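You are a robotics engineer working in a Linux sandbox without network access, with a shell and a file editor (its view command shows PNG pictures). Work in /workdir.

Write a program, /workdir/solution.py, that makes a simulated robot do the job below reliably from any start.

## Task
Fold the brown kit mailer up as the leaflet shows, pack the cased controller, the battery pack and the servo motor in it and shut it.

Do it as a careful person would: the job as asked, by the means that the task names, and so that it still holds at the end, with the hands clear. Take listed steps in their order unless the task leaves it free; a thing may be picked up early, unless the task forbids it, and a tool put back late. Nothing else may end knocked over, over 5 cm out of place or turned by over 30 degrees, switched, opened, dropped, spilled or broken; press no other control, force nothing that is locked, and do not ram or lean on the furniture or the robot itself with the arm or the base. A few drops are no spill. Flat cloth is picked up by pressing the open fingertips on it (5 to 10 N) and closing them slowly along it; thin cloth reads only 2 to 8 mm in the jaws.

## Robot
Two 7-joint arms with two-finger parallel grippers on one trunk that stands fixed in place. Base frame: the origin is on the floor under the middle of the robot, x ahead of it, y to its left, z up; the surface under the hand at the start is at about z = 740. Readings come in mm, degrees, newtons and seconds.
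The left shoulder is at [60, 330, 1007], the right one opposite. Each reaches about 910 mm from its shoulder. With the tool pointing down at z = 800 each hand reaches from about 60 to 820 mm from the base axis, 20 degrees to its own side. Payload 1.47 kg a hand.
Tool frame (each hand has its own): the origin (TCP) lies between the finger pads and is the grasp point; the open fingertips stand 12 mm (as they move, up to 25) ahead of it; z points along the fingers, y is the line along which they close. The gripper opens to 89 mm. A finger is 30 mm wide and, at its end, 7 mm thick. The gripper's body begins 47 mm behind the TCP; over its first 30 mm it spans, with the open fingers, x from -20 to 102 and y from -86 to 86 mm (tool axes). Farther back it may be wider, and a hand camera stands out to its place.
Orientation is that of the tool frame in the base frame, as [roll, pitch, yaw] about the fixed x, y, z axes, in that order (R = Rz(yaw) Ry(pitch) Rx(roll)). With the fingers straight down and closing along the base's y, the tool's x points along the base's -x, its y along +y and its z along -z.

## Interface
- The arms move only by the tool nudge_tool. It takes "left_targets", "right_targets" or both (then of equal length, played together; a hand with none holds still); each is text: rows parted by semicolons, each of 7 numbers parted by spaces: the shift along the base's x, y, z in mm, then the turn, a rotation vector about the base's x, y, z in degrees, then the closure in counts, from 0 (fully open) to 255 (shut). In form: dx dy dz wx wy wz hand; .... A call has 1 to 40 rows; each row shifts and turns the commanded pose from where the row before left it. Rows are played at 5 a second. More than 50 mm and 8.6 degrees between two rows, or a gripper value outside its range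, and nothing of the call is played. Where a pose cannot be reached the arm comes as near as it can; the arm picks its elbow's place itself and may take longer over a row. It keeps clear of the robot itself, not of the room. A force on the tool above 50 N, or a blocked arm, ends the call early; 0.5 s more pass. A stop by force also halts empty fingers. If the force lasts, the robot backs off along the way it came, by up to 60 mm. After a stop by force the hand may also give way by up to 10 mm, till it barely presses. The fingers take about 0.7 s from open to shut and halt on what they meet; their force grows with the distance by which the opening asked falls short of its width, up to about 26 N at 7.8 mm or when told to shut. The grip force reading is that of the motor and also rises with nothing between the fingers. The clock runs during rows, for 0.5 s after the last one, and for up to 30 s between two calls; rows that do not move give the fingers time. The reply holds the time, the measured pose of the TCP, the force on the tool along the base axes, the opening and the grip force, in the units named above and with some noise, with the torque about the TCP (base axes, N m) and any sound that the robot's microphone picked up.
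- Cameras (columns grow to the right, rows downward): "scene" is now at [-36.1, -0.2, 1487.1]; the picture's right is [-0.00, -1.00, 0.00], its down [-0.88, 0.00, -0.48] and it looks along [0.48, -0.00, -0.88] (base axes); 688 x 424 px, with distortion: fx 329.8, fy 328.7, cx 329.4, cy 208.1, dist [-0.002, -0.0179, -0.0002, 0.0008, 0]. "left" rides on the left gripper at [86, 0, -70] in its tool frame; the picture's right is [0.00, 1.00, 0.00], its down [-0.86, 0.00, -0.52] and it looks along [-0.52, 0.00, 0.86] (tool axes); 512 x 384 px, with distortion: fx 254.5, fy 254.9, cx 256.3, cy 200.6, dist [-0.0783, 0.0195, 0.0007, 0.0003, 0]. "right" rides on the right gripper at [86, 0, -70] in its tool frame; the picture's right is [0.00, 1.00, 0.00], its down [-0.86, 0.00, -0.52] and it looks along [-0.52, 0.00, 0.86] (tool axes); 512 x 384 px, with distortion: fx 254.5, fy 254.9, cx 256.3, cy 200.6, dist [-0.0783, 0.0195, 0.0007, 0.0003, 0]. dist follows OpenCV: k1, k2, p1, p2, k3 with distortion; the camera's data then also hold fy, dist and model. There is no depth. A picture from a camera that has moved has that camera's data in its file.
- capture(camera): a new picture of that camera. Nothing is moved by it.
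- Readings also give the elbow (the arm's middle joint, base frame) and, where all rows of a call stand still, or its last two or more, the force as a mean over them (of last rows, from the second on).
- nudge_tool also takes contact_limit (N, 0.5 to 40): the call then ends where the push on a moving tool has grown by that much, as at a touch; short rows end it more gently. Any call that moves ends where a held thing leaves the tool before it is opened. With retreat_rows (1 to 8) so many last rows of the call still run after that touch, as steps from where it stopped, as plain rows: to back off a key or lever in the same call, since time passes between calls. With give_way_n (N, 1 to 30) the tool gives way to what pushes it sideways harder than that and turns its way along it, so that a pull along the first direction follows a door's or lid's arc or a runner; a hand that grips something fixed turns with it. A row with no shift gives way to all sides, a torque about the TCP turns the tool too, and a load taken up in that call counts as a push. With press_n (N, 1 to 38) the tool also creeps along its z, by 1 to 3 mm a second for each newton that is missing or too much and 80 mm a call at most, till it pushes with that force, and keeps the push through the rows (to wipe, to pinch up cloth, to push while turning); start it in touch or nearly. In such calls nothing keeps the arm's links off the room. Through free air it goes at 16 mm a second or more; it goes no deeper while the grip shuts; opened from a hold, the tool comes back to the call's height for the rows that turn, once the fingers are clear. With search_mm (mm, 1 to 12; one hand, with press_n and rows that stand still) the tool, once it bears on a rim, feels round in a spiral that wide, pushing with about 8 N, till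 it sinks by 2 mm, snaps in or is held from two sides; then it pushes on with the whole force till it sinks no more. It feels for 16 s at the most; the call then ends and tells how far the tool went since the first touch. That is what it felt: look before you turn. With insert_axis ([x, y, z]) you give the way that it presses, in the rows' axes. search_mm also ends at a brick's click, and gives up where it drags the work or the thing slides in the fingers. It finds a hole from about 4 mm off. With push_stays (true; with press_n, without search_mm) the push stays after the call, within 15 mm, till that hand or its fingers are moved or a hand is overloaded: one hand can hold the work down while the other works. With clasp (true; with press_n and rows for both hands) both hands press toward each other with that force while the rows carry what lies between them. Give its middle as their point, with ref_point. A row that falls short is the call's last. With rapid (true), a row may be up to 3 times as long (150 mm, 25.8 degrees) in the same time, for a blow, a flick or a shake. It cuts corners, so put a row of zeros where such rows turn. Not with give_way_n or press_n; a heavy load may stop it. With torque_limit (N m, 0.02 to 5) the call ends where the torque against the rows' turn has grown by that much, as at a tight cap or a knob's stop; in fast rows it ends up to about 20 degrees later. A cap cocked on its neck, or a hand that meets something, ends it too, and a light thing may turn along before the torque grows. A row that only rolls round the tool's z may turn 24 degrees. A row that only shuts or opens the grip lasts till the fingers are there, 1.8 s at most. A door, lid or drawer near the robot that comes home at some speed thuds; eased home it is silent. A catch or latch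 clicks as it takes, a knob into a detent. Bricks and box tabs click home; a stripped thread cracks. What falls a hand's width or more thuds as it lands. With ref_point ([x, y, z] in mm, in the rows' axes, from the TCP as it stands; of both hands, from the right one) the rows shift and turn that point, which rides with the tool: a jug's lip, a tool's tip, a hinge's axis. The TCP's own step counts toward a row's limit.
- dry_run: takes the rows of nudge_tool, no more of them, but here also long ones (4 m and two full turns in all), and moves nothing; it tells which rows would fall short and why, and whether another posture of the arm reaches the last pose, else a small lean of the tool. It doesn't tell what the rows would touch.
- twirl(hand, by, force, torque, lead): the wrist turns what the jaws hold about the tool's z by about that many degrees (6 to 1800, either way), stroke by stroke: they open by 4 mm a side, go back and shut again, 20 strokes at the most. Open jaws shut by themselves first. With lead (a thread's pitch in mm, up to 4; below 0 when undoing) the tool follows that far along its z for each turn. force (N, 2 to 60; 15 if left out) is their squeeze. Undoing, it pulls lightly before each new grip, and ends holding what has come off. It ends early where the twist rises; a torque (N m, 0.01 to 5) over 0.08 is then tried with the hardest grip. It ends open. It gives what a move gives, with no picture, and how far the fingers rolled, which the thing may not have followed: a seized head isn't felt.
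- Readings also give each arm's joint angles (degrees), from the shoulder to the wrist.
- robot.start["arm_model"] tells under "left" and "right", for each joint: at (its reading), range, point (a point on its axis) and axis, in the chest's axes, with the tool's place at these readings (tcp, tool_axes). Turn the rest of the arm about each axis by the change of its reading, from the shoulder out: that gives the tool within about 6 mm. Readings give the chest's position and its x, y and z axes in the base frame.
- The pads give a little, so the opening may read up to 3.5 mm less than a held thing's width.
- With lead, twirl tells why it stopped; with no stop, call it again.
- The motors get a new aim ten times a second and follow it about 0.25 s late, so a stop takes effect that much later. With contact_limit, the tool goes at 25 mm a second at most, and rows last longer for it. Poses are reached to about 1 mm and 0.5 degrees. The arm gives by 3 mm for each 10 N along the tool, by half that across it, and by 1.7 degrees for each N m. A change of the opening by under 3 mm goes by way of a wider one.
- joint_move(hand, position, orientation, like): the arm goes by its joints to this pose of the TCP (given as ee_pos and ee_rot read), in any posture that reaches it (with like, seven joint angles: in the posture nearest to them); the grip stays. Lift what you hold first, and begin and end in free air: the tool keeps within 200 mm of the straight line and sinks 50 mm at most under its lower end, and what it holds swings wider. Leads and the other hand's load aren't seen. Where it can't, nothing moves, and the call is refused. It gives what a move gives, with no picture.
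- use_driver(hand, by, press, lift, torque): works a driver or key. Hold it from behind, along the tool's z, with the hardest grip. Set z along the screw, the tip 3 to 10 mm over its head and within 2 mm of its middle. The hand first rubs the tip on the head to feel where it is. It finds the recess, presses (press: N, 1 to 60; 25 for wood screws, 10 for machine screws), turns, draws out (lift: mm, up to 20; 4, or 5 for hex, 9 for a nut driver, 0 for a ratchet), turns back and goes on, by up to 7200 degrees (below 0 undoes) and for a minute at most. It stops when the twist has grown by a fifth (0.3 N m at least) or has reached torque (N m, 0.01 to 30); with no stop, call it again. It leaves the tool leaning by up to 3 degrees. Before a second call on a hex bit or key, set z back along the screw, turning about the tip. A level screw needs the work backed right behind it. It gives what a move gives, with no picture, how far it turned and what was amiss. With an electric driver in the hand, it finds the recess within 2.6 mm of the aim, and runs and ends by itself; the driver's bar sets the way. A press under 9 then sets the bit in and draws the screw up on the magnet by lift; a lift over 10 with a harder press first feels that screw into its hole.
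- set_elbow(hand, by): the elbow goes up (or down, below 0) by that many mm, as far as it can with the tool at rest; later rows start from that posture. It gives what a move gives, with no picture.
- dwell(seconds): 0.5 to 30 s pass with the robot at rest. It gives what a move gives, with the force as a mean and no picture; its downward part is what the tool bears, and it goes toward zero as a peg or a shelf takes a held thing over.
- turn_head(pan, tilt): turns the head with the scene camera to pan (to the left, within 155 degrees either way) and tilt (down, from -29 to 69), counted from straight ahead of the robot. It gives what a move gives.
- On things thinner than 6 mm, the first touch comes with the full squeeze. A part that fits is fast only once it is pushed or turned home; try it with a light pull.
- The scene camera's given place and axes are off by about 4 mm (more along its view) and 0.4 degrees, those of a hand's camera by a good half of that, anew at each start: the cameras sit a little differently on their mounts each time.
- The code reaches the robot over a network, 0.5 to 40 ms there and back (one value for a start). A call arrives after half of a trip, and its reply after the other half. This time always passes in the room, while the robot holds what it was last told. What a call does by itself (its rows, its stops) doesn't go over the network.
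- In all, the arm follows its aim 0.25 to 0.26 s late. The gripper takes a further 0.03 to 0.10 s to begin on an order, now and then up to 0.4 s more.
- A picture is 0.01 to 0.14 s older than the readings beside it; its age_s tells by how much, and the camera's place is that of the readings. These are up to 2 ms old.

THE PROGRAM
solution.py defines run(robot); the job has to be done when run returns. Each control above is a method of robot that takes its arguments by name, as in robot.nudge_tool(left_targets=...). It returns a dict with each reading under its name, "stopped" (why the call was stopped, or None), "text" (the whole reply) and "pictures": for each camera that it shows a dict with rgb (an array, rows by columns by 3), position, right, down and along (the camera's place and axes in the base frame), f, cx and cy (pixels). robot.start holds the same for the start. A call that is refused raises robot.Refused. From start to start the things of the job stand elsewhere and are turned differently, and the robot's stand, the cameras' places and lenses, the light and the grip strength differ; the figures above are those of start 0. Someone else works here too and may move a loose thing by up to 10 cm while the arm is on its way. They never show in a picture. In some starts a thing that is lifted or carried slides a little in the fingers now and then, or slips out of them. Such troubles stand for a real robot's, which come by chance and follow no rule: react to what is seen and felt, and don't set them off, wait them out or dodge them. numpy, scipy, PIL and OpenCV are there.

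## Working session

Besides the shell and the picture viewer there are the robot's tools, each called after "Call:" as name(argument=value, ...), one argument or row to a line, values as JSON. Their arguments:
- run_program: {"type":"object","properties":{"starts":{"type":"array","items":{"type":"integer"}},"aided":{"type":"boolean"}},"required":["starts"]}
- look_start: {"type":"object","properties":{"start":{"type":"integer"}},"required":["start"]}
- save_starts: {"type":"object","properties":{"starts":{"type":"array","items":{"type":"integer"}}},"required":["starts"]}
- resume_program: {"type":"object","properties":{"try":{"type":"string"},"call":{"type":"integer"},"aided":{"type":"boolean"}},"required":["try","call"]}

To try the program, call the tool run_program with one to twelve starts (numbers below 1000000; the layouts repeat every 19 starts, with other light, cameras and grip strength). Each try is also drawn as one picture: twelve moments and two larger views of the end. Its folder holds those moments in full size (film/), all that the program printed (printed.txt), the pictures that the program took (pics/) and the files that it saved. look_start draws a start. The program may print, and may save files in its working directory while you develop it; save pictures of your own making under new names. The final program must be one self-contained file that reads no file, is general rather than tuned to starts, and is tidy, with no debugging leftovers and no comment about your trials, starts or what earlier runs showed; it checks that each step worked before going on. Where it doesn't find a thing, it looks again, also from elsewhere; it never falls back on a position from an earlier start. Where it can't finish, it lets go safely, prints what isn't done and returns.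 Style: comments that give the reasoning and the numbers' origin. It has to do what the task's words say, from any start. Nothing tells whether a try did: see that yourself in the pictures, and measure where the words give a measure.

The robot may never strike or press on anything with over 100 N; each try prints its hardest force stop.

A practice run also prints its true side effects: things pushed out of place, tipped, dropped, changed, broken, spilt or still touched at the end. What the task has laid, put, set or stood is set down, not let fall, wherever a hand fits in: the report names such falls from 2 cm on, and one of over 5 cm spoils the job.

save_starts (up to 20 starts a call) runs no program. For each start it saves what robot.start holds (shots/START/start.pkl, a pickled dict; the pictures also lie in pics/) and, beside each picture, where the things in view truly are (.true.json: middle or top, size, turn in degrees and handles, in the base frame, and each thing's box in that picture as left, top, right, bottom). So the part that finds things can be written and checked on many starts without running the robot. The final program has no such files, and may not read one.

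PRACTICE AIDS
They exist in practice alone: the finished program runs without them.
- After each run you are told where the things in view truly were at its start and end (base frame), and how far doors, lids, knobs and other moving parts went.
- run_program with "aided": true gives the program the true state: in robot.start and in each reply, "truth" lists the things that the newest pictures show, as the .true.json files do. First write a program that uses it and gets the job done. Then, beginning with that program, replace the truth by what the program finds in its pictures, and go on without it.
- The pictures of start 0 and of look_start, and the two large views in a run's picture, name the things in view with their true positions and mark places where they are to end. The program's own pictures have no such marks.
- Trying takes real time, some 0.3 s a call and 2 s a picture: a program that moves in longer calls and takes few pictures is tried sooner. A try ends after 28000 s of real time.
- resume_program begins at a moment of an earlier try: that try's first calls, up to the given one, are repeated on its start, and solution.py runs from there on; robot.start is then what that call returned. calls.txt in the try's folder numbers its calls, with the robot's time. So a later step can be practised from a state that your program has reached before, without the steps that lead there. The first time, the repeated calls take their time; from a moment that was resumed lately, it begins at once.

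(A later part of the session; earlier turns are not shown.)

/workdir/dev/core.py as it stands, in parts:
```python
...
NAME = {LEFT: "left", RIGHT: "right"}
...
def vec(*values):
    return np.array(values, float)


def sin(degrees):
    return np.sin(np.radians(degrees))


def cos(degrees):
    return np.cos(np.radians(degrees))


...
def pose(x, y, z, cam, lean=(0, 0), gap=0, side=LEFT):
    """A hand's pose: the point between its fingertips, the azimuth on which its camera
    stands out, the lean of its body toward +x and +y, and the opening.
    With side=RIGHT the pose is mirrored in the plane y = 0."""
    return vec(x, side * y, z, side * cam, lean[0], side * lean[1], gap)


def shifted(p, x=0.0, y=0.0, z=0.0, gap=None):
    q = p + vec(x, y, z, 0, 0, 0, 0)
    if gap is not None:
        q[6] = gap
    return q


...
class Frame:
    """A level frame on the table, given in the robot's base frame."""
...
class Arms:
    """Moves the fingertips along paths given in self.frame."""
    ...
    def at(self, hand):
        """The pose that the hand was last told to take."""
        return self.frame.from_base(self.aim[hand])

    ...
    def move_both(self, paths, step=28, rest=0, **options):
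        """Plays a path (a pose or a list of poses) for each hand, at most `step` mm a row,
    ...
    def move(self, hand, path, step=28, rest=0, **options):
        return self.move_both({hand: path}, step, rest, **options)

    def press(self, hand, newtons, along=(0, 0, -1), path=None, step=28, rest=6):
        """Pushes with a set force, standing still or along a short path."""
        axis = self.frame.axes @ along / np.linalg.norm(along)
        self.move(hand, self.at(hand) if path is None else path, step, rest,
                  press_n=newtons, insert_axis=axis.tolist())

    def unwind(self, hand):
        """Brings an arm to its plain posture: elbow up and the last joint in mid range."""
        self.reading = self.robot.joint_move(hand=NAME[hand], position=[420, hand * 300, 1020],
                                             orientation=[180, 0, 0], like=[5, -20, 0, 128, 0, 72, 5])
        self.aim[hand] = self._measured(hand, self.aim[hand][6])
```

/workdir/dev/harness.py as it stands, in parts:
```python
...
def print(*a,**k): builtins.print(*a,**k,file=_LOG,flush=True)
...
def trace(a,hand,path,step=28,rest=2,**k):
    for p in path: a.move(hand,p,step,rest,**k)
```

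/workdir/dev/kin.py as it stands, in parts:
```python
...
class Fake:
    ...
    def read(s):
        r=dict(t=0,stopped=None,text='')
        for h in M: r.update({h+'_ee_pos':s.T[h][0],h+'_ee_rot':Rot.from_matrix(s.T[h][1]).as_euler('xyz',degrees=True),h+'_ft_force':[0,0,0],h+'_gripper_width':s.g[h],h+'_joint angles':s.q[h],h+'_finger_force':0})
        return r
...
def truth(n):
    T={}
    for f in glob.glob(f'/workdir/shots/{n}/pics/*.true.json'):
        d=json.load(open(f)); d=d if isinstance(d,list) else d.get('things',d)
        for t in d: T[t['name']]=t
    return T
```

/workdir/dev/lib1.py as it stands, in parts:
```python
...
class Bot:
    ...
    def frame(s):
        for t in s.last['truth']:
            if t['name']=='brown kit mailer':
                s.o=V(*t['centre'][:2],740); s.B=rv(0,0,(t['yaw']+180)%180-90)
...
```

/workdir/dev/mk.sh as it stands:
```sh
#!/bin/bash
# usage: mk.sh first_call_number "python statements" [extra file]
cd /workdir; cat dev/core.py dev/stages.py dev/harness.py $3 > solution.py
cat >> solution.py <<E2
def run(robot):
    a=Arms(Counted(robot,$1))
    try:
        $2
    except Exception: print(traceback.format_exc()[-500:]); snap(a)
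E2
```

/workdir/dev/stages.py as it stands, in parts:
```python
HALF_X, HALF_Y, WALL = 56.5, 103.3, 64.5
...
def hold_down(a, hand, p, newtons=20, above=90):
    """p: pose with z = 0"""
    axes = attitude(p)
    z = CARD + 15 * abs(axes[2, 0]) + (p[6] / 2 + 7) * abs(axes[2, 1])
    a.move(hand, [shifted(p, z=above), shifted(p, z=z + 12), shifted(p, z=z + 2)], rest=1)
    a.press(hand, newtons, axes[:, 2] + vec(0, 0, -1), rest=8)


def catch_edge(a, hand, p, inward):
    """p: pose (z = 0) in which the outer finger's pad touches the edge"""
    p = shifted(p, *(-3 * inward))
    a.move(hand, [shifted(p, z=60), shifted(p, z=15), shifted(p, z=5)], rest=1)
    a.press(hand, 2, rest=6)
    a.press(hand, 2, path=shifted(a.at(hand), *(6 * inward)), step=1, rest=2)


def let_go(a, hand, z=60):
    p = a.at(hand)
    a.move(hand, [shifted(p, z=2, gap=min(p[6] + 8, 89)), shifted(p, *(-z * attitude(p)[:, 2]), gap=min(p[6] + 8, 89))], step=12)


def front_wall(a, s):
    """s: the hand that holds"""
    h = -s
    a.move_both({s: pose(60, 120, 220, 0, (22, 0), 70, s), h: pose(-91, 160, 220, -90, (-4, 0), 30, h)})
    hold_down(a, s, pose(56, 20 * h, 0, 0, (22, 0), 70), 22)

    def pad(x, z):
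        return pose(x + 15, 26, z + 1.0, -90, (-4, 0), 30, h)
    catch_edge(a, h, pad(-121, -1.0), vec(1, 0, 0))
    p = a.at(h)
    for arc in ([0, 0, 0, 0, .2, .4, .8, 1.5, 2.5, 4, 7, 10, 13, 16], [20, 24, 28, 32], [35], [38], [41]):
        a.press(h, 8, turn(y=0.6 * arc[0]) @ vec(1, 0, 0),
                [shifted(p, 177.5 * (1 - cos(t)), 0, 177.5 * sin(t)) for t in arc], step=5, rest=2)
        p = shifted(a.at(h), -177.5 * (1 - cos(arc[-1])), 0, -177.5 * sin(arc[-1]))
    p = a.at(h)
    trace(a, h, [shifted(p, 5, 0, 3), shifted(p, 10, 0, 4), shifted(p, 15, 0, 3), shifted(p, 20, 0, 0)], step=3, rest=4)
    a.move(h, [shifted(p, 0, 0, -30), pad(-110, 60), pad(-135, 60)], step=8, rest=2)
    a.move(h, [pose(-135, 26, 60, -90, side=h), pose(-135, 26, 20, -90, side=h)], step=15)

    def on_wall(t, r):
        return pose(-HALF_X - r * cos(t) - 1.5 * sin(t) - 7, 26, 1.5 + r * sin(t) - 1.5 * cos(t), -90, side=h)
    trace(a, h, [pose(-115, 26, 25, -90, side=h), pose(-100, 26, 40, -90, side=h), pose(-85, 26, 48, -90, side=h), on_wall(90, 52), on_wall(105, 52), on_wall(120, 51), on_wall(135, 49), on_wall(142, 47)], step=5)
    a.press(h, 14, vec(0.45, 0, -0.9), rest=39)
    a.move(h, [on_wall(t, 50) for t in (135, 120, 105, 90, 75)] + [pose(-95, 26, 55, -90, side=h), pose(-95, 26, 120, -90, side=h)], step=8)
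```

Call:
resume_program(
  try="024_start7",
  call=2,
  aided=true,
)

```text
start 7: the program ran to its end; ended at 79 s after 31 calls; force stops 0; side effects: none; picture: runs/025_start7/film.png
truly, at the start (base frame, mm): brown kit mailer middle [438.0, 65.0, 741.0], turned -101.0 degrees; cased controller middle [336.0, -272.0, 749.0], turned -2.0 degrees; brown kit mailer inside top [442.0, 65.0, 743.0], turned -101.0 degrees; battery pack middle [576.0, 412.0, 748.0], turned -126.0 degrees; servo motor middle [629.0, 313.0, 750.0], turned -18.0 degrees; brown kit mailer right wall top middle [406.0, -103.0, 741.0], turned to 0.0 degrees (shut 90.0, open 0.0); brown kit mailer right inner wall middle [400.0, -138.0, 741.0], turned to 0.0 degrees (shut 90.0, open 0.0); brown kit mailer right outer wall middle [413.0, -68.0, 741.0], turned to -0.0 degrees (shut 90.0, open 0.0); brown kit mailer right back ear middle [501.0, -74.0, 741.0], turned to 0.0 degrees (shut 90.0, open 0.0); brown kit mailer right front ear middle [329.0, -41.0, 741.0], turned to -0.0 degrees (shut 90.0, open 0.0); brown kit mailer right lid wing middle [590.0, -82.0, 741.0], turned to 0.0 degrees (shut 90.0, open 0.0); brown kit mailer left inner wall middle [477.0, 269.0, 741.0], turned to 0.0 degrees (shut 90.0, open 0.0); brown kit mailer left wall top middle [471.0, 234.0, 741.0], turned to 0.0 degrees (shut 90.0, open 0.0); brown kit mailer back wall middle [526.0, 49.0, 741.0], turned to -0.0 degrees (shut 90.0, open 0.0); brown kit mailer left outer wall middle [464.0, 199.0, 741.0], turned to -0.0 degrees (shut 90.0, open 0.0); brown kit mailer left front ear middle [376.0, 205.0, 741.0], turned to -0.0 degrees (shut 90.0, open 0.0)
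truly, at the end (base frame, mm): brown kit mailer middle [441.0, 65.0, 746.0], turned -101.0 degrees; cased controller middle [336.0, -272.0, 749.0], turned -2.0 degrees; brown kit mailer inside top [445.0, 65.0, 747.0], turned -101.0 degrees; battery pack middle [576.0, 412.0, 748.0], turned -126.0 degrees; servo motor middle [629.0, 313.0, 750.0], turned -18.0 degrees; brown kit mailer back wall middle [528.0, 48.0, 742.0], turned to 4.1 degrees (shut 90.0, open 0.0); brown kit mailer lid middle [614.0, 32.0, 742.0], turned to 0.1 degrees (shut 90.0, open 0.0); brown kit mailer front wall middle [354.0, 82.0, 752.0], turned to 0.0 degrees (shut 90.0, open 0.0); brown kit mailer left back ear middle [550.0, 171.0, 742.0], turned to 0.1 degrees (shut 90.0, open 0.0); brown kit mailer left lid wing middle [636.0, 146.0, 742.0], turned to 0.0 degrees (shut 90.0, open 0.0); brown kit mailer left front ear middle [378.0, 205.0, 752.0], turned to 0.0 degrees (shut 90.0, open 0.0); brown kit mailer right back ear middle [503.0, -74.0, 742.0], turned to 0.1 degrees (shut 90.0, open 0.0); brown kit mailer left outer wall middle [466.0, 199.0, 746.0], turned to 0.8 degrees (shut 90.0, open 0.0); brown kit mailer right lid wing middle [592.0, -82.0, 742.0], turned to 0.0 degrees (shut 90.0, open 0.0); brown kit mailer tuck flap middle [696.0, 16.0, 742.0], turned to -0.0 degrees (shut 90.0, open 0.0); brown kit mailer right front ear middle [331.0, -41.0, 752.0], turned to -0.0 degrees (shut 90.0, open 0.0)
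truly, parts that move: brown kit mailer right wall top turns from 90 (shut) to 0 (open) degrees: 0 at the start, 0 to 0 on the way, 0 at the end; brown kit mailer right inner wall turns from 90 (shut) to 0 (open) degrees: 0 at the start, 0 to 0 on the way, 0 at the end; brown kit mailer right outer wall turns from 90 (shut) to 0 (open) degrees: -0 at the start, -0 to 3.3 on the way, 0.7 at the end; brown kit mailer right back ear turns from 90 (shut) to 0 (open) degrees: 0 at the start, 0 to 0.1 on the way, 0.1 at the end; brown kit mailer right front ear turns from 90 (shut) to 0 (open) degrees: -0 at the start, -0 to -0 on the way, -0 at the end; brown kit mailer right lid wing turns from 90 (shut) to 0 (open) degrees: 0 at the start, 0 to 0 on the way, 0 at the end; brown kit mailer left inner wall turns from 90 (shut) to 0 (open) degrees: 0 at the start, 0 to 0 on the way, 0 at the end; brown kit mailer left wall top turns from 90 (shut) to 0 (open) degrees: 0 at the start, 0 to 0 on the way, -0 at the end
```

```bash
cd /workdir && cat runs/025*/log.txt
```

```text
3 t11 front_wall r(59 -121 220) F(0.4 -0.3 1.0) l(-90 161 220) F(-1.0 0.3 -0.7) box(438 65 741 y-11 t0) 
4 t14 hold_down r(56 20 9) F(1.5 0.5 1.4)  
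5 t16 hold_down r(56 21 8) F(-3.1 -5.0 19.8) w72.3 box(438 65 742 y-11 t0) 
6 t19 catch_edge l(-110 26 5) F(-0.8 -0.9 0.4)  
7 t21 catch_edge l(-110 26 2) F(-0.4 -0.1 1.3)  
8 t23 catch_edge l(-106 26 1) F(-3.7 0.5 2.0) box(439 66 742 y-11 t0) 
9 t28 front_wall l(-97 28 48) F(-6.3 0.6 0.2) F=6 B=13 lo=2 ro=2 box(442 66 754 y-11 t13) 
10 t31 front_wall l(-76 27 94) F(-5.6 2.3 1.6) F=8 B=29 lo=3 ro=3 box(448 65 769 y-11 t29) 
11 t32 front_wall l(-71 27 102) F(-5.5 1.7 2.2) B=32 box(449 64 771 y-11 t32) 
12 t34 front_wall l(-65 27 110) F(-5.5 1.6 1.7) B=35 box(451 64 774 y-11 t35) 
13 t35 front_wall l(-55 27 117) F(0.3 0.2 -0.1) F=-0 B=7 lo=1 ro=1 box(441 66 748 y-11 t7) 
14 t37 trace l(-49 27 120) F(0.1 0.0 -0.2) box(441 66 749 y-11 t7) 
15 t38 trace l(-44 26 121) F(-0.0 0.0 0.1)  
16 t40 trace l(-39 27 120) F(-0.2 -0.0 -0.0)  
17 t42 trace l(-34 25 117) F(-0.0 -0.1 0.0)  
18 t46 front_wall l(-119 25 61) F(-0.2 -0.1 -0.3)  
19 t47 front_wall l(-135 25 21) F(-0.7 0.3 0.6)  
20 t49 trace l(-115 25 26) F(0.2 -0.0 0.1)  
21 t51 trace l(-100 26 41) F(-0.3 0.2 -0.1)  
22 t53 trace l(-85 25 48) F(0.0 -0.1 0.2)  
23 t55 trace l(-66 24 53) F(0.3 0.1 0.1)  
24 t56 trace l(-52 24 52) F(0.3 0.2 0.1)  
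25 t58 trace l(-40 25 47) F(0.1 0.3 0.0)  
26 t59 trace l(-29 26 37) F(0.1 -0.1 0.3)  
27 t61 trace l(-27 26 32) F(0.0 0.0 -0.5)  
28 t69 front_wall l(-11 25 3) F(-5.1 1.1 9.9) B=0 box(441 66 741 y-11 t0) 
29 t75 front_wall l(-94 25 119) F(-0.6 -0.3 -0.2) B=4 box(441 66 745 y-11 t4) 
30 t79 let_go r(91 18 86) F(-0.7 0.6 -0.1) box(441 65 746 y-11 t4) 
31 snap left F=0 B=4 lid=0 tk=-0 lfe=0 rfe=-0 lbe=0 rbe=0 lo=1 lw=0 rw=0 box(441 65 746 y-11 t4)
32 snap right F=0 B=4 lid=0 tk=-0 lfe=0 rfe=-0 lbe=0 rbe=0 lo=1 lw=0 rw=0 box(441 65 746 y-11 t4)
33 snap scene F=0 B=4 lid=0 tk=-0 lfe=0 rfe=-0 lbe=0 rbe=0 lo=1 lw=0 rw=0 box(441 65 746 y-11 t4)
```

```bash
cd /workdir
python3 - <<'EOF'
s=open('/workdir/dev/stages.py').read()
s=s[:s.index('def front_wall')]+'''def lift_edge(a, hand, inward, radius, start, end, newtons):
    """Follows an edge along its arc while pushing it toward the hinge."""
    angles = start + np.r_[0, 0, 0, 0, 0.2, 0.4, 0.8, 1.5, 2.5, np.arange(4, end - start + 1, 2)]
    for part in np.split(angles, [14]):
        p, t0 = a.at(hand), max(part[0] - 2, start)
        path = [shifted(p, *(radius * (cos(t0) - cos(t)) * inward + vec(0, 0, radius * (sin(t) - sin(t0))))) for t in part]
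        a.press(hand, newtons, inward - vec(0, 0, 0.6 * sin(t0)), path, step=7, rest=2)


def front_wall(a, s):
    """s: the hand that holds"""
    h = -s
    a.move_both({s: pose(80, 120, 220, 0, (22, 0), 70, s), h: pose(-91, 160, 220, -90, (-4, 0), 30, h)})
    hold_down(a, s, pose(82, 20 * h, 0, 0, (22, 0), 70), 24)
    catch_edge(a, h, pose(-106, 26, 0, -90, (-4, 0), 30, h), vec(1, 0, 0))
    lift_edge(a, h, vec(1, 0, 0), 177.5, 0, 38, 8)
    a.move(h, a.at(h), rest=10)

    def blade(x, z):
        return pose(x - 7, 26, z, -90, (-4, 0), side=h)
    a.move(h, [shifted(a.at(h), -30, 0, -45), shifted(a.at(h), -65, 0, -60)], step=10)
    a.move(h, [blade(-130, 40), blade(-125, 7)], step=15)
    a.press(h, 7, (1, 0, 0))
    lift_edge(a, h, vec(1, 0, 0), 177.5, 8, 42, 7)
    a.move(h, a.at(h), rest=20)
    trace(a, h, [blade(-62, 98), blade(-56, 95), blade(-50, 92), blade(-43, 88), blade(-45, 70), blade(-43, 55)], step=4)

    def on_wall(t, r):
        return blade(-HALF_X - r * cos(t) - 1.5 * sin(t), 1.5 + r * sin(t) - 1.5 * cos(t))
    trace(a, h, [on_wall(120, 53), on_wall(135, 51), on_wall(142, 49)], step=5)
    a.press(h, 14, vec(0.45, 0, -0.9), rest=39)
    a.move(h, [on_wall(t, 50) for t in (135, 120, 105, 90, 75)] + [blade(-88, 55), blade(-88, 120)], step=8)
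'''
open('/workdir/dev/stages.py','w').write(s)
EOF
dev/mk.sh 2 "locate(a,False); front_wall(a,RIGHT); let_go(a,RIGHT,100); snap(a)"
```

```text
(no output)
```

Call:
resume_program(
  try="024_start7",
  call=2,
  aided=true,
)

```text
start 7: the program ran to its end; ended at 83 s after 28 calls; force stops 0; side effects: none; picture: runs/026_start7/film.png
truly, at the start (base frame, mm): brown kit mailer middle [438.0, 65.0, 741.0], turned -101.0 degrees; cased controller middle [336.0, -272.0, 749.0], turned -2.0 degrees; brown kit mailer inside top [442.0, 65.0, 743.0], turned -101.0 degrees; battery pack middle [576.0, 412.0, 748.0], turned -126.0 degrees; servo motor middle [629.0, 313.0, 750.0], turned -18.0 degrees; brown kit mailer right wall top middle [406.0, -103.0, 741.0], turned to 0.0 degrees (shut 90.0, open 0.0); brown kit mailer right inner wall middle [400.0, -138.0, 741.0], turned to 0.0 degrees (shut 90.0, open 0.0); brown kit mailer right outer wall middle [413.0, -68.0, 741.0], turned to -0.0 degrees (shut 90.0, open 0.0); brown kit mailer right back ear middle [501.0, -74.0, 741.0], turned to 0.0 degrees (shut 90.0, open 0.0); brown kit mailer right front ear middle [329.0, -41.0, 741.0], turned to -0.0 degrees (shut 90.0, open 0.0); brown kit mailer right lid wing middle [590.0, -82.0, 741.0], turned to 0.0 degrees (shut 90.0, open 0.0); brown kit mailer left inner wall middle [477.0, 269.0, 741.0], turned to 0.0 degrees (shut 90.0, open 0.0); brown kit mailer left wall top middle [471.0, 234.0, 741.0], turned to 0.0 degrees (shut 90.0, open 0.0); brown kit mailer back wall middle [526.0, 49.0, 741.0], turned to -0.0 degrees (shut 90.0, open 0.0); brown kit mailer left outer wall middle [464.0, 199.0, 741.0], turned to -0.0 degrees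 (shut 90.0, open 0.0); brown kit mailer left front ear middle [376.0, 205.0, 741.0], turned to -0.0 degrees (shut 90.0, open 0.0)
truly, at the end (base frame, mm): brown kit mailer middle [440.0, 63.0, 746.0], turned -101.0 degrees; cased controller middle [336.0, -272.0, 749.0], turned -2.0 degrees; brown kit mailer inside top [444.0, 62.0, 747.0], turned -101.0 degrees; battery pack middle [576.0, 412.0, 748.0], turned -126.0 degrees; servo motor middle [629.0, 313.0, 750.0], turned -18.0 degrees; brown kit mailer back wall middle [528.0, 46.0, 742.0], turned to 4.4 degrees (shut 90.0, open 0.0); brown kit mailer front wall middle [386.0, 73.0, 783.0], turned to 86.6 degrees (shut 90.0, open 0.0); brown kit mailer lid middle [613.0, 29.0, 742.0], turned to 0.0 degrees (shut 90.0, open 0.0); brown kit mailer left front ear middle [405.0, 196.0, 782.0], turned to -10.1 degrees (shut 90.0, open 0.0); brown kit mailer left back ear middle [550.0, 169.0, 742.0], turned to 0.1 degrees (shut 90.0, open 0.0); brown kit mailer left lid wing middle [635.0, 143.0, 742.0], turned to 0.2 degrees (shut 90.0, open 0.0); brown kit mailer tuck flap middle [696.0, 13.0, 742.0], turned to -0.0 degrees (shut 90.0, open 0.0); brown kit mailer right lid wing middle [592.0, -85.0, 742.0], turned to 0.2 degrees (shut 90.0, open 0.0); brown kit mailer right back ear middle [503.0, -77.0, 742.0], turned to 0.1 degrees (shut 90.0, open 0.0); brown kit mailer left outer wall middle [466.0, 196.0, 746.0], turned to 0.5 degrees (shut 90.0, open 0.0); brown kit mailer right front ear middle [358.0, -48.0, 782.0], turned to -10.1 degrees (shut 90.0, open 0.0)
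truly, parts that move: brown kit mailer right wall top turns from 90 (shut) to 0 (open) degrees: 0 at the start, 0 to 0 on the way, 0 at the end; brown kit mailer right inner wall turns from 90 (shut) to 0 (open) degrees: 0 at the start, 0 to 0 on the way, 0 at the end; brown kit mailer right outer wall turns from 90 (shut) to 0 (open) degrees: -0 at the start, -0 to -0 on the way, 0 at the end; brown kit mailer right back ear turns from 90 (shut) to 0 (open) degrees: 0 at the start, 0 to 0.1 on the way, 0.1 at the end; brown kit mailer right front ear turns from 90 (shut) to 0 (open) degrees: -0 at the start, -27.2 to -0 on the way, -10.1 at the end; brown kit mailer right lid wing turns from 90 (shut) to 0 (open) degrees: 0 at the start, 0 to 0.2 on the way, 0.2 at the end; brown kit mailer left inner wall turns from 90 (shut) to 0 (open) degrees: 0 at the start, 0 to 0 on the way, 0 at the end; brown kit mailer left wall top turns from 90 (shut) to 0 (open) degrees: 0 at the start, 0 to 0 on the way, -0 at the end
```

```bash
cd /workdir && cat runs/026*/log.txt
```

```text
3 t11 front_wall r(80 -120 220) F(0.1 0.0 1.1) l(-90 160 219) F(-0.9 0.4 -0.6) box(438 65 741 y-11 t0) 
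4 t14 hold_down r(82 21 9) F(1.0 0.4 1.4) box(439 65 741 y-11 t0) 
5 t16 hold_down r(82 22 8) F(-2.8 -5.1 20.8) w73.1 box(439 65 742 y-11 t0) 
6 t19 catch_edge l(-110 26 5) F(-0.3 -0.4 0.2)  
7 t21 catch_edge l(-110 26 2) F(-0.1 0.3 1.3) box(439 65 741 y-11 t0) 
8 t23 catch_edge l(-106 27 1) F(-3.8 0.7 2.3) box(439 66 741 y-11 t0) 
9 t27 lift_edge l(-100 28 37) F(-6.5 0.8 0.2) F=5 B=10 lo=1 box(441 66 751 y-11 t10) 
10 t30 lift_edge l(-53 26 110) F(0.4 0.1 0.1) F=0 B=3 box(440 66 745 y-11 t3) 
11 t33 front_wall l(-54 26 110) F(-0.2 -0.0 -0.0)  
12 t36 front_wall l(-119 28 49) F(0.6 -1.3 -0.5)  
13 t37 front_wall l(-133 26 6) F(-0.1 -0.5 0.3)  
14 t39 front_wall l(-125 27 4) F(-4.1 -0.4 0.6) box(440 66 744 y-11 t3) 
15 t43 lift_edge l(-119 27 41) F(-6.6 -0.0 1.4) F=2 B=14 lo=2 box(442 66 755 y-11 t14) 
16 t46 lift_edge l(-91 27 101) F(-4.2 1.6 1.1) F=6 B=34 box(450 65 773 y-11 t34) 
17 t51 front_wall l(-91 27 101) F(-4.5 1.3 1.6)  
18 t53 trace l(-70 26 100) F(-5.2 1.4 3.8) F=52 B=22 lo=2 box(445 65 763 y-11 t22) 
19 t54 trace l(-64 26 96) F(-4.5 0.7 3.3) F=63 B=19 lfe=-1 rfe=-2 box(444 65 760 y-11 t19) 
20 t55 trace l(-57 26 94) F(-3.3 0.8 2.9) F=70 B=18 rfe=-3 box(444 66 759 y-11 t18) 
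21 t57 trace l(-50 25 91) F(-3.1 -0.5 2.6) F=80 B=17 box(443 66 758 y-11 t17) 
22 t59 trace l(-52 25 71) F(-2.6 0.7 2.9) F=91 B=7 rfe=-1 lo=2 box(441 66 748 y-11 t7) 
23 t60 trace l(-50 25 57) F(-2.7 -0.2 3.4) F=101 B=-0 lo=1 box(441 66 741 y-11 t0) 
24 t62 trace l(-36 25 52) F(-1.2 1.5 5.0) F=115 
25 t64 trace l(-25 24 44) F(0.3 -0.5 5.3) F=130 
26 t65 trace l(-24 25 37) F(-1.6 -0.8 4.4) F=136 
27 t73 front_wall l(-17 25 27) F(-4.0 0.7 11.5) F=148 lfe=-27 rfe=-27 lo=0 
28 t78 front_wall l(-96 28 117) F(-0.1 0.6 -0.1) F=87 B=3 lfe=-10 box(441 66 745 y-11 t3) 
29 t82 let_go r(116 19 81) F(0.3 -0.4 0.3) B=4 rfe=-10 box(440 63 746 y-11 t4) 
30 snap scene F=87 B=4 lid=0 tk=-0 lfe=-10 rfe=-10 lbe=0 rbe=0 lo=0 lw=0 rw=0 box(440 63 746 y-11 t4)
```

```bash
cd /workdir && python3 - <<'EOF'
s=open('/workdir/dev/stages.py').read()
s=s[:s.index('def front_wall')]+'''def front_wall(a, s):
    """s: the hand that holds"""
    h = -s
    a.move_both({s: pose(80, 120, 220, 0, (22, 0), 70, s), h: pose(-91, 160, 220, -90, (-2, 0), 60, h)})
    hold_down(a, s, pose(82, 20 * h, 0, 0, (22, 0), 70), 24)
    catch_edge(a, h, pose(-91, 26, 0, -90, (-2, 0), 60, h), vec(1, 0, 0))
    lift_edge(a, h, vec(1, 0, 0), 177.5, 0, 38, 10)
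    a.move(h, a.at(h), rest=5)

    def blade(x, z):
        return pose(x - 7, 26, z, -90, (-4, 0), side=h)
    a.move(h, [shifted(a.at(h), -30, 0, -45), shifted(a.at(h), -65, 0, -60), blade(-135, 45), blade(-125, 8)], step=12)
    a.press(h, 7, (1, 0, 0))
    lift_edge(a, h, vec(1, 0, 0), 177.5, 6, 54, 7)
    a.move(h, a.at(h), rest=25)
    trace(a, h, [[blade(-66, 118), blade(-80, 102)], blade(-72, 100), blade(-62, 98), blade(-43, 88), [blade(-45, 70), blade(-43, 55)]], step=5)

    def on_wall(t, r):
        return blade(-HALF_X - r * cos(t) - 1.5 * sin(t), 1.5 + r * sin(t) - 1.5 * cos(t))
    a.move(h, [on_wall(120, 53), on_wall(135, 51), on_wall(142, 49)], step=5)
    a.press(h, 14, vec(0.45, 0, -0.9), rest=39)
    a.move(h, [on_wall(t, 50) for t in (135, 120, 105, 90, 75)] + [blade(-88, 55), blade(-88, 120)], step=8)
    let_go(a, s, 100)


def back_wall(a, s):
    """s: the hand that lifts"""
    h = -s

    def behind(t, r, y, lean=(-5, 45), off=(9, 12)):
        return pose(HALF_X + r * cos(t) + off[0] * sin(t), y, 1.5 + r * sin(t) - off[1] * cos(t), -90, lean, 0, s)
    a.move_both({s: [pose(150, 120, 130, 0, (10, 10), 0, s), pose(245, 135, 90, -90, (-5, 45), 0, s)],
                 h: [a.at(h), pose(-15, 10, 120, 0, (-10, 0), 80, h)]})
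    hold_down(a, h, pose(-15, 10, 0, 0, (-10, 0), 80, h))
    locate(a, False)
    a.move(s, [pose(245, 125, 17, -90, (-5, 45), 0, s), pose(245, 80, 17, -90, (-5, 45), 0, s)], step=12, rest=2)
    snap(a, 'scene', NAME[h])
    trace(a, s, [behind(20, 195, 80), behind(35, 195, 75), behind(50, 195, 70), behind(65, 195, 65)], step=12)
    a.move(s, [behind(t, 195, 65) for t in (50, 35, 22)], step=15)
    let_go(a, h, 100)
    a.move(h, pose(-10, 205, 110, 65, (0, 0), 80, h))
    hold_down(a, h, pose(-5, 205, 0, 65, (0, 0), 80, h), 24)
    locate(a, False)
    trace(a, s, [[behind(t, 195, 65) for t in (35, 50, 65)], behind(80, 195, 60), behind(100, 195, 50), behind(120, 185, 30, (25, 30)),
                 behind(125, 120, 0, (25, 30)), behind(132, 70, -25, (25, 20)), behind(140, 58, -25, (25, 10), (8, 7))], step=12)
    snap(a)
    a.press(s, 14, vec(-0.45, 0, -0.9), rest=39)
    trace(a, s, [behind(t, 60, -25, (40, 10), (8, 7)) for t in (130, 115, 100, 85, 70)], step=8)
    snap(a)
'''
open('/workdir/dev/stages.py','w').write(s)
EOF
cat > dev/fake.py <<'EOF'
import sys,traceback; sys.path.insert(0,'/workdir/dev')
from kin import *
exec(open('/workdir/dev/core.py').read()); exec(open('/workdir/dev/stages.py').read())
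def snap(*a): pass
def locate(*a): pass
def trace(a,hand,path,step=28,rest=2,**k):
    for p in path: a.move(hand,p,step)
_mb=Arms.move_both
def mb(s,*a,**k):
    fr=[f for f in traceback.extract_stack()[:-1] if f.filename=='<string>' and f.name not in('move','press','move_both','<module>')]
    s.robot.tag='%s:%d'%(fr[0].name,fr[0].lineno) if fr else ''
    return _mb(s,*a,**k)
Arms.move_both=mb
for n in eval(sys.argv[1]):
    m=truth(n)['brown kit mailer']; yaw=(m['yaw']+180)%180-90
    f=Fake(n); a=Arms(f); a.frame=Frame(*m['centre'][:2],740,yaw); a.unwind(1); a.unwind(-1); s=1 if yaw>0 else -1
    exec(sys.argv[2])
    L=f.log; c=min(L,key=lambda x:x[2]); e=max(L,key=lambda x:x[1]); j=max(L,key=lambda x:max(abs(x[5][6]),abs(x[6][6])))
    Q=np.array([x[5] for x in L]+[x[6] for x in L])
    print(n,a.frame.origin[:2],a.frame.yaw,'clear %.0f %s-%s %s'%(c[2],c[3],c[4],c[0]),'| J7 %.0f %s'%(max(abs(j[5][6]),abs(j[6][6])),j[0]),'| J4 %.0f..%.0f J6 %.0f..%.0f J5 %.0f J2 %.0f'%(Q[:,3].min(),Q[:,3].max(),Q[:,5].min(),Q[:,5].max(),abs(Q[:,4]).max(),Q[:,1].max()),'| IK %.3f %s'%(e[1],e[0]) if e[1]>2e-3 else '')
EOF
python3 dev/fake.py "[0,7,9,10,11,13,14,15,16]" "front_wall(a,s); back_wall(a,s)"
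dev/mk.sh 2 "locate(a,False); front_wall(a,RIGHT); locate(a); back_wall(a,RIGHT)"
```

```text
0 [328.  77.] -2.0 clear 51 palm-plug front_wall:65 | J7 128 back_wall:81 | J4 77..173 J6 15..86 J5 85 J2 54 
7 [438.  65.] -11.0 clear 51 palm-plug front_wall:65 | J7 110 back_wall:81 | J4 43..161 J6 16..94 J5 82 J2 71 
9 [327. -52.] -8.0 clear 51 palm-plug front_wall:65 | J7 144 back_wall:81 | J4 102..163 J6 22..86 J5 74 J2 35 
10 [358.  37.] 29.0 clear 51 plug-palm front_wall:65 | J7 152 back_wall:81 | J4 109..169 J6 17..82 J5 100 J2 28 
11 [482. -14.] -43.0 clear 51 palm-plug front_wall:65 | J7 150 back_wall:81 | J4 85..148 J6 6..78 J5 110 J2 42 
13 [431. 148.] -24.0 clear 51 palm-plug front_wall:65 | J7 113 back_wall:81 | J4 42..172 J6 -9..88 J5 75 J2 65 
14 [554. -21.] -9.0 clear 34 palm-plug front_wall:65 | J7 94 back_wall:81 | J4 32..132 J6 28..110 J5 29 J2 76 | IK 0.229 back_wall:93
15 [ 368. -137.] 39.0 clear 51 plug-palm front_wall:65 | J7 194 back_wall:93 | J4 22..179 J6 -83..75 J5 175 J2 88 | IK 0.133 back_wall:89
16 [516. -49.] -36.0 clear 51 palm-plug front_wall:65 | J7 137 back_wall:81 | J4 68..144 J6 22..85 J5 82 J2 54 
```

Call:
resume_program(
  try="024_start7",
  call=2,
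  aided=true,
)

```text
start 7: the program ran to its end; ended at 146 s after 54 calls; force stops 0; side effects: kit box left roll is still touched; kit box left inner is still touched; picture: runs/027_start7/film.png
truly, at the start (base frame, mm): brown kit mailer middle [438.0, 65.0, 741.0], turned -101.0 degrees; cased controller middle [336.0, -272.0, 749.0], turned -2.0 degrees; brown kit mailer inside top [442.0, 65.0, 743.0], turned -101.0 degrees; battery pack middle [576.0, 412.0, 748.0], turned -126.0 degrees; servo motor middle [629.0, 313.0, 750.0], turned -18.0 degrees; brown kit mailer right wall top middle [406.0, -103.0, 741.0], turned to 0.0 degrees (shut 90.0, open 0.0); brown kit mailer right inner wall middle [400.0, -138.0, 741.0], turned to 0.0 degrees (shut 90.0, open 0.0); brown kit mailer right outer wall middle [413.0, -68.0, 741.0], turned to -0.0 degrees (shut 90.0, open 0.0); brown kit mailer right back ear middle [501.0, -74.0, 741.0], turned to 0.0 degrees (shut 90.0, open 0.0); brown kit mailer right front ear middle [329.0, -41.0, 741.0], turned to -0.0 degrees (shut 90.0, open 0.0); brown kit mailer right lid wing middle [590.0, -82.0, 741.0], turned to 0.0 degrees (shut 90.0, open 0.0); brown kit mailer left inner wall middle [477.0, 269.0, 741.0], turned to 0.0 degrees (shut 90.0, open 0.0); brown kit mailer left wall top middle [471.0, 234.0, 741.0], turned to 0.0 degrees (shut 90.0, open 0.0); brown kit mailer back wall middle [526.0, 49.0, 741.0], turned to -0.0 degrees (shut 90.0, open 0.0); brown kit mailer left outer wall middle [464.0, 199.0, 741.0], turned to -0.0 degrees (shut 90.0, open 0.0); brown kit mailer left front ear middle [376.0, 205.0, 741.0], turned to -0.0 degrees (shut 90.0, open 0.0)
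truly, at the end (base frame, mm): brown kit mailer middle [442.0, 65.0, 742.0], turned -101.0 degrees; cased controller middle [336.0, -272.0, 749.0], turned -2.0 degrees; brown kit mailer inside top [446.0, 65.0, 743.0], turned -101.0 degrees; battery pack middle [576.0, 412.0, 748.0], turned -126.0 degrees; brown kit mailer left inner wall middle [481.0, 269.0, 741.0], turned to 0.3 degrees (shut 90.0, open 0.0); brown kit mailer left wall top middle [475.0, 234.0, 741.0], turned to -0.2 degrees (shut 90.0, open 0.0); brown kit mailer back wall middle [529.0, 48.0, 745.0], turned to 5.5 degrees (shut 90.0, open 0.0); brown kit mailer left outer wall middle [468.0, 199.0, 742.0], turned to -0.0 degrees (shut 90.0, open 0.0); brown kit mailer lid middle [615.0, 32.0, 751.0], turned to -1.8 degrees (shut 90.0, open 0.0); brown kit mailer left front ear middle [380.0, 205.0, 742.0], turned to -0.0 degrees (shut 90.0, open 0.0); brown kit mailer left back ear middle [552.0, 171.0, 745.0], turned to 0.1 degrees (shut 90.0, open 0.0); brown kit mailer left lid wing middle [637.0, 146.0, 752.0], turned to 0.1 degrees (shut 90.0, open 0.0); brown kit mailer right back ear middle [504.0, -74.0, 745.0], turned to 0.1 degrees (shut 90.0, open 0.0); brown kit mailer right lid wing middle [593.0, -82.0, 752.0], turned to 0.1 degrees (shut 90.0, open 0.0); brown kit mailer tuck flap middle [697.0, 16.0, 757.0], turned to -0.0 degrees (shut 90.0, open 0.0); brown kit mailer right outer wall middle [416.0, -68.0, 742.0], turned to 0.1 degrees (shut 90.0, open 0.0)
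truly, parts that move: brown kit mailer right wall top turns from 90 (shut) to 0 (open) degrees: 0 at the start, 0 to 0 on the way, -0 at the end; brown kit mailer right inner wall turns from 90 (shut) to 0 (open) degrees: 0 at the start, 0 to 0 on the way, 0 at the end; brown kit mailer right outer wall turns from 90 (shut) to 0 (open) degrees: -0 at the start, -0 to 0.8 on the way, 0.1 at the end; brown kit mailer right back ear turns from 90 (shut) to 0 (open) degrees: 0 at the start, 0 to 0.1 on the way, 0.1 at the end; brown kit mailer right front ear turns from 90 (shut) to 0 (open) degrees: -0 at the start, -0 to -0 on the way, 0 at the end; brown kit mailer right lid wing turns from 90 (shut) to 0 (open) degrees: 0 at the start, 0 to 0.2 on the way, 0.1 at the end; brown kit mailer left inner wall turns from 90 (shut) to 0 (open) degrees: 0 at the start, 0 to 0.3 on the way, 0.3 at the end; brown kit mailer left wall top turns from 90 (shut) to 0 (open) degrees: 0 at the start, -0.2 to 0 on the way, -0.2 at the end
```

```bash
cd /workdir && tail -n +4 runs/027*/log.txt
```

```text
6 t20 catch_edge l(-95 26 5) F(-0.9 0.6 -0.3) box(439 65 742 y-11 t0) 
7 t22 catch_edge l(-95 26 2) F(-0.0 0.1 1.3) box(439 66 741 y-11 t0) 
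8 t24 catch_edge l(-90 26 2) F(-4.8 0.1 4.2)  
9 t28 lift_edge l(-84 28 36) F(-8.6 0.2 0.8) F=5 B=9 lo=1 box(442 66 751 y-11 t9) 
10 t32 lift_edge l(-41 26 110) F(0.4 0.2 0.1) F=0 B=4 box(441 66 746 y-11 t4) 
11 t33 front_wall l(-42 26 110) F(0.1 0.1 -0.1)  
12 t37 front_wall l(-133 26 7) F(0.6 0.3 0.4)  
13 t39 front_wall l(-125 27 6) F(-4.4 -0.5 0.6) B=4 box(441 66 745 y-11 t4) 
14 t42 lift_edge l(-118 27 43) F(-5.7 -0.8 1.2) F=2 B=15 lo=2 box(443 66 756 y-11 t15) 
15 t47 lift_edge l(-61 27 134) F(-0.1 -0.1 0.1) F=1 B=9 box(442 66 751 y-11 t9) 
16 t53 front_wall l(-61 27 134) F(0.0 -0.1 0.1)  
17 t56 trace l(-86 25 103) F(-0.1 -0.4 0.1)  
18 t57 trace l(-79 25 101) F(0.1 -0.2 -0.5)  
19 t58 trace l(-68 26 99) F(0.2 -0.1 -0.1)  
20 t60 trace l(-51 25 88) F(-0.1 0.1 0.2)  
21 t63 trace l(-50 26 55) F(0.1 0.2 -0.1)  
22 t65 front_wall l(-25 26 33) F(-0.2 -0.6 -0.3)  
23 t74 front_wall l(-9 25 3) F(-5.1 1.3 9.7) B=-0 lo=1 ro=1 box(441 66 741 y-11 t0) 
24 t79 front_wall l(-95 27 118) F(0.7 -0.6 0.5) B=4 box(441 66 746 y-11 t4) 
25 t83 let_go r(115 21 82) F(-0.2 0.9 -0.3) box(441 66 746 y-11 t5) 
26 snap scene F=1 B=5 lid=0 tk=-0 lfe=-0 rfe=-0 lbe=0 rbe=0 lo=1 lw=0 rw=0 box(441 66 746 y-11 t5)
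27 t88 back_wall r(242 -139 80) F(-0.3 0.1 -0.2) l(-15 11 119) F(-0.9 -0.1 0.6)  
28 t90 hold_down l(-15 10 5) F(-0.4 -1.5 2.6) box(441 66 741 y-11 t0) 
29 t92 hold_down l(-13 9 5) F(-6.0 1.7 17.4) w83.6 B=6 box(443 65 741 y-11 t0) 
30 t95 back_wall r(244 -86 11) F(-0.9 -5.3 7.8) B=3 lid=-2 
31 snap scene F=1 B=3 lid=-2 tk=-0 lfe=-0 rfe=0 lbe=0 rbe=0 lo=0 ro=0 rw=0 box(443 65 741 y-11 t0)
32 snap left F=1 B=3 lid=-2 tk=-0 lfe=-0 rfe=0 lbe=0 rbe=0 lo=0 lt=-0 ro=0 rw=0 box(443 65 741 y-11 t0)
33 t97 trace r(240 -82 49) F(-0.2 0.1 0.2) B=5 
34 t98 trace r(217 -78 93) F(0.0 -0.1 -0.2)  
35 t100 trace r(185 -73 133) F(-0.1 -0.2 0.3)  
36 t102 trace r(145 -67 164) F(0.0 -0.2 0.1)  
37 t105 back_wall r(238 -69 55) F(0.0 0.4 -0.8)  
38 t108 let_go l(-35 11 92) F(0.2 0.0 0.4) box(442 65 745 y-11 t4) 
39 t110 back_wall l(-11 206 107) F(0.3 -0.9 0.2)  
40 t112 hold_down l(-5 204 3) F(-1.3 -0.7 6.3) B=6 box(442 65 742 y-11 t0) 
41 t114 hold_down l(-4 204 3) F(-6.2 -1.5 22.5) w83.1  
42 t118 trace r(143 -68 165) F(-0.3 -0.1 0.1)  
43 t120 trace r(96 -65 181) F(-0.4 0.1 0.1)  
44 t122 trace r(28 -54 185) F(-0.4 0.2 0.1)  
45 t124 trace r(-31 -34 157) F(-0.2 0.2 0.1)  
46 t126 trace r(-7 -4 96) F(0.0 0.0 -0.4)  
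47 t128 trace r(13 21 52) F(0.1 -0.2 -0.2)  
48 t130 trace r(14 21 34) F(0.1 -0.2 -0.1)  
49 snap scene F=1 B=6 lid=-2 lfe=-0 lbe=0 rbe=0 lo=-0 lt=-0 li=0 ro=0 lw=0 box(442 65 742 y-11 t0)
50 t138 back_wall r(0 22 6) F(2.1 -3.9 12.1) box(442 65 741 y-11 t0) 
51 t141 trace r(19 23 47) F(0.1 -0.2 -0.2) box(442 65 742 y-11 t0) 
52 t142 trace r(33 23 54) F(0.1 0.1 0.1)  
53 t143 trace r(49 24 57) F(0.3 -0.1 0.0)  
54 t144 trace r(66 24 56) F(0.3 -0.3 0.1)  
55 t146 trace r(81 24 50) F(-0.1 -0.2 0.0)  
56 snap scene B=6 lid=-2 tk=-0 lfe=-0 lbe=0 rbe=0 lo=-0 lt=-0 li=0 lw=0 rw=0 box(442 65 742 y-11 t0)
```

```bash
cd /workdir
python3 - <<'EOF'
s=open('/workdir/dev/stages.py').read()
s=s[:s.index('def lift_edge')]+'''def lift_edge(a, hand, inward, radius, start, end, newtons):
    """Follows an edge along its arc while pushing it toward the hinge."""
    angles = start + np.r_[0, 0, 0, 0, 0, 0.2, 0.4, 0.8, 1.5, np.linspace(2.5, end - start, int((end - start) * radius / 230))]
    for part in (angles[:17], angles[16:]):
        p, t0 = a.at(hand), part[0]
        path = [shifted(p, *(radius * (cos(t0) - cos(t)) * inward + vec(0, 0, radius * (sin(t) - sin(t0))))) for t in part[1:]]
        a.press(hand, newtons, inward - vec(0, 0, 0.8 * sin(t0)), path, rest=2)


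def front_wall(a, s):
    """s: the hand that holds"""
    h = -s
    a.move_both({s: pose(80, 120, 220, 0, (22, 0), 70, s), h: pose(-91, 160, 220, -90, (-3, 0), 60, h)})
    hold_down(a, s, pose(82, 20 * h, 0, 0, (22, 0), 70), 24)
    catch_edge(a, h, pose(-91, 26, 0, -90, (-3, 0), 60, h), vec(1, 0, 0))
    lift_edge(a, h, vec(1, 0, 0), 177.5, 0, 30, 10)
    a.move(h, a.at(h), rest=15)

    def blade(x, z):
        return pose(x - 7, 26, z, -90, (-8, 0), side=h)
    a.move(h, [shifted(a.at(h), -25, 0, -30), shifted(a.at(h), -55, 0, -35), blade(-135, 45), blade(-125, 7)], step=12)
    a.press(h, 8, (1, 0, 0))
    lift_edge(a, h, vec(1, 0, 0), 177.5, 6, 38, 8)
    a.move(h, a.at(h), rest=10)
    trace(a, h, [blade(-74, 96), blade(-62, 96), blade(-43, 88), [blade(-45, 70), blade(-43, 55)]], step=4)

    def on_wall(t, r):
        return blade(-HALF_X - r * cos(t) - 1.5 * sin(t), 1.5 + r * sin(t) - 1.5 * cos(t))
    a.move(h, [on_wall(120, 53), on_wall(135, 51), on_wall(142, 49)], step=5)
    a.press(h, 14, vec(0.45, 0, -0.9), rest=39)
    a.move(h, [on_wall(t, 50) for t in (135, 120, 105, 90, 75)] + [blade(-88, 55), blade(-88, 120)], step=8)
    let_go(a, s, 100)


def back_wall(a, s):
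    """s: the hand that lifts"""
    h = -s
    scoop = (-150, (-25, 43))

    def behind(t, r, y, cam, lean, off=7):
        return pose(HALF_X + r * cos(t) + 9 * sin(t), y, 1.5 + r * sin(t) - off * cos(t), cam, lean, 0, s)
    a.move_both({s: [pose(170, 140, 130, 0, (10, 10), 0, s), pose(245, 125, 70, *scoop, 0, s)],
                 h: [a.at(h), pose(-15, 10, 120, 0, (-10, 0), 80, h)]})
    hold_down(a, h, pose(-15, 10, 0, 0, (-10, 0), 80, h))
    locate(a, False)
    a.move(s, [pose(252, 108, 9, *scoop, 0, s), pose(255, 80, 9, *scoop, 0, s)], step=10, rest=2)
    snap(a, 'scene', NAME[s])
    trace(a, s, [behind(14, 197, 76, *scoop), behind(30, 197, 72, *scoop), behind(45, 197, 70, *scoop), behind(60, 197, 68, *scoop)], step=12)
    a.move(s, [behind(t, 197, 68, *scoop) for t in (45, 33, 22)], step=15)
    let_go(a, h, 100)
    a.move(h, pose(-10, 205, 110, 65, (0, 0), 80, h))
    hold_down(a, h, pose(-5, 205, 0, 65, (0, 0), 80, h), 24)
    locate(a, False)
    trace(a, s, [[behind(t, 197, 66, *scoop) for t in (35, 50, 65)], behind(80, 197, 55, -130, (-12, 40)), behind(95, 200, 40, -110, (0, 25)), behind(110, 200, 15, -90, (8, 10)),
                 behind(125, 190, -20, -90, (10, 0), 3), behind(127, 120, -30, -90, (10, 0), 3), behind(132, 70, -30, -90, (10, 0), 3), behind(140, 56, -30, -90, (10, 0), 3)], step=12)
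    snap(a)
    a.press(s, 14, vec(-0.45, 0, -0.9), rest=39)
    trace(a, s, [behind(t, r, -30, -90, (10, 0), 3) for t, r in ((130, 62), (122, 120), (118, 205), (100, 210), (85, 210), (72, 210))], step=12)
    snap(a)
'''
open('/workdir/dev/stages.py','w').write(s)
EOF
python3 dev/fake.py "[0,1,2,9,10,11,13,14,15,16]" "front_wall(a,s); back_wall(a,s)"
dev/mk.sh 2 "locate(a,False); front_wall(a,RIGHT); locate(a); back_wall(a,RIGHT)"
```

```text
0 [328.  77.] -2.0 clear 16 wr5-cam back_wall:90 | J7 199 back_wall:82 | J4 75..175 J6 -27..86 J5 69 J2 69 
1 [374. -22.] 5.0 clear 17 cam-wr6 back_wall:94 | J7 243 back_wall:85 | J4 21..163 J6 -95..88 J5 143 J2 74 | IK 0.293 back_wall:94
2 [444.  98.] 15.0 clear 20 cam-wr6 back_wall:94 | J7 234 back_wall:82 | J4 78..139 J6 9..93 J5 91 J2 45 
9 [327. -52.] -8.0 clear 20 wr6-cam back_wall:94 | J7 242 back_wall:82 | J4 102..156 J6 21..86 J5 114 J2 28 
10 [358.  37.] 29.0 clear 28 cam-wr6 back_wall:94 | J7 248 back_wall:82 | J4 57..163 J6 -95..82 J5 163 J2 27 | IK 0.110 back_wall:94
11 [482. -14.] -43.0 clear 57 palm-plug front_wall:65 | J7 282 back_wall:90 | J4 -3..149 J6 -95..78 J5 175 J2 41 | IK 1.271 back_wall:94
13 [431. 148.] -24.0 clear -14 wr5-cam back_wall:90 | J7 107 back_wall:82 | J4 21..175 J6 -37..101 J5 23 J2 63 | IK 0.031 back_wall:94
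14 [554. -21.] -9.0 clear -30 finger-wr6 back_wall:84 | J7 139 back_wall:82 | J4 -3..135 J6 23..156 J5 17 J2 118 | IK 1.884 back_wall:90
15 [ 368. -137.] 39.0 clear -20 cam-wr5 back_wall:94 | J7 202 back_wall:90 | J4 8..181 J6 -95..75 J5 175 J2 89 | IK 0.231 back_wall:94
16 [516. -49.] -36.0 clear -11 wr5-cam back_wall:90 | J7 256 back_wall:82 | J4 60..140 J6 1..95 J5 142 J2 48 
```

Call:
resume_program(
  try="024_start7",
  call=2,
  aided=true,
)

```text
start 7: the program ran to its end; ended at 92 s after 28 calls; force stops 1, the hardest at 50 N; side effects: kit box is still touched; picture: runs/028_start7/film.png
truly, at the start (base frame, mm): brown kit mailer middle [438.0, 65.0, 741.0], turned -101.0 degrees; cased controller middle [336.0, -272.0, 749.0], turned -2.0 degrees; brown kit mailer inside top [442.0, 65.0, 743.0], turned -101.0 degrees; battery pack middle [576.0, 412.0, 748.0], turned -126.0 degrees; servo motor middle [629.0, 313.0, 750.0], turned -18.0 degrees; brown kit mailer right wall top middle [406.0, -103.0, 741.0], turned to 0.0 degrees (shut 90.0, open 0.0); brown kit mailer right inner wall middle [400.0, -138.0, 741.0], turned to 0.0 degrees (shut 90.0, open 0.0); brown kit mailer right outer wall middle [413.0, -68.0, 741.0], turned to -0.0 degrees (shut 90.0, open 0.0); brown kit mailer right back ear middle [501.0, -74.0, 741.0], turned to 0.0 degrees (shut 90.0, open 0.0); brown kit mailer right front ear middle [329.0, -41.0, 741.0], turned to -0.0 degrees (shut 90.0, open 0.0); brown kit mailer right lid wing middle [590.0, -82.0, 741.0], turned to 0.0 degrees (shut 90.0, open 0.0); brown kit mailer left inner wall middle [477.0, 269.0, 741.0], turned to 0.0 degrees (shut 90.0, open 0.0); brown kit mailer left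 wall top middle [471.0, 234.0, 741.0], turned to 0.0 degrees (shut 90.0, open 0.0); brown kit mailer back wall middle [526.0, 49.0, 741.0], turned to -0.0 degrees (shut 90.0, open 0.0); brown kit mailer left outer wall middle [464.0, 199.0, 741.0], turned to -0.0 degrees (shut 90.0, open 0.0); brown kit mailer left front ear middle [376.0, 205.0, 741.0], turned to -0.0 degrees (shut 90.0, open 0.0)
truly, at the end (base frame, mm): brown kit mailer middle [444.0, 64.0, 741.0], turned -100.0 degrees; cased controller middle [336.0, -272.0, 749.0], turned -2.0 degrees; brown kit mailer inside top [448.0, 64.0, 743.0], turned -100.0 degrees; battery pack middle [576.0, 412.0, 748.0], turned -126.0 degrees; servo motor middle [629.0, 313.0, 750.0], turned -18.0 degrees; brown kit mailer front wall middle [385.0, 75.0, 774.0], turned to 85.4 degrees (shut 90.0, open 0.0); brown kit mailer right lid wing middle [596.0, -81.0, 756.0], turned to 0.0 degrees (shut 90.0, open 0.0); brown kit mailer back wall middle [531.0, 49.0, 746.0], turned to 7.0 degrees (shut 90.0, open 0.0); brown kit mailer tuck flap middle [698.0, 19.0, 766.0], turned to -0.0 degrees (shut 90.0, open 0.0); brown kit mailer lid middle [616.0, 33.0, 756.0], turned to -0.2 degrees (shut 90.0, open 0.0); brown kit mailer left front ear middle [405.0, 198.0, 772.0], turned to -7.1 degrees (shut 90.0, open 0.0); brown kit mailer left outer wall middle [468.0, 198.0, 742.0], turned to 0.4 degrees (shut 90.0, open 0.0); brown kit mailer right front ear middle [360.0, -47.0, 772.0], turned to -7.1 degrees (shut 90.0, open 0.0); brown kit mailer right outer wall middle [420.0, -69.0, 742.0], turned to 0.2 degrees (shut 90.0, open 0.0); brown kit mailer left back ear middle [552.0, 172.0, 745.0], turned to 0.1 degrees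 (shut 90.0, open 0.0); brown kit mailer right back ear middle [508.0, -74.0, 745.0], turned to 0.1 degrees (shut 90.0, open 0.0)
truly, parts that move: brown kit mailer right wall top turns from 90 (shut) to 0 (open) degrees: 0 at the start, 0 to 0 on the way, 0 at the end; brown kit mailer right inner wall turns from 90 (shut) to 0 (open) degrees: 0 at the start, 0 to 0 on the way, 0 at the end; brown kit mailer right outer wall turns from 90 (shut) to 0 (open) degrees: -0 at the start, -0 to 0.7 on the way, 0.2 at the end; brown kit mailer right back ear turns from 90 (shut) to 0 (open) degrees: 0 at the start, 0 to 0.1 on the way, 0.1 at the end; brown kit mailer right front ear turns from 90 (shut) to 0 (open) degrees: -0 at the start, -21.7 to -0 on the way, -7.1 at the end; brown kit mailer right lid wing turns from 90 (shut) to 0 (open) degrees: 0 at the start, 0 to 0.2 on the way, 0 at the end; brown kit mailer left inner wall turns from 90 (shut) to 0 (open) degrees: 0 at the start, 0 to 0 on the way, 0 at the end; brown kit mailer left wall top turns from 90 (shut) to 0 (open) degrees: 0 at the start, 0 to 0 on the way, -0 at the end
```

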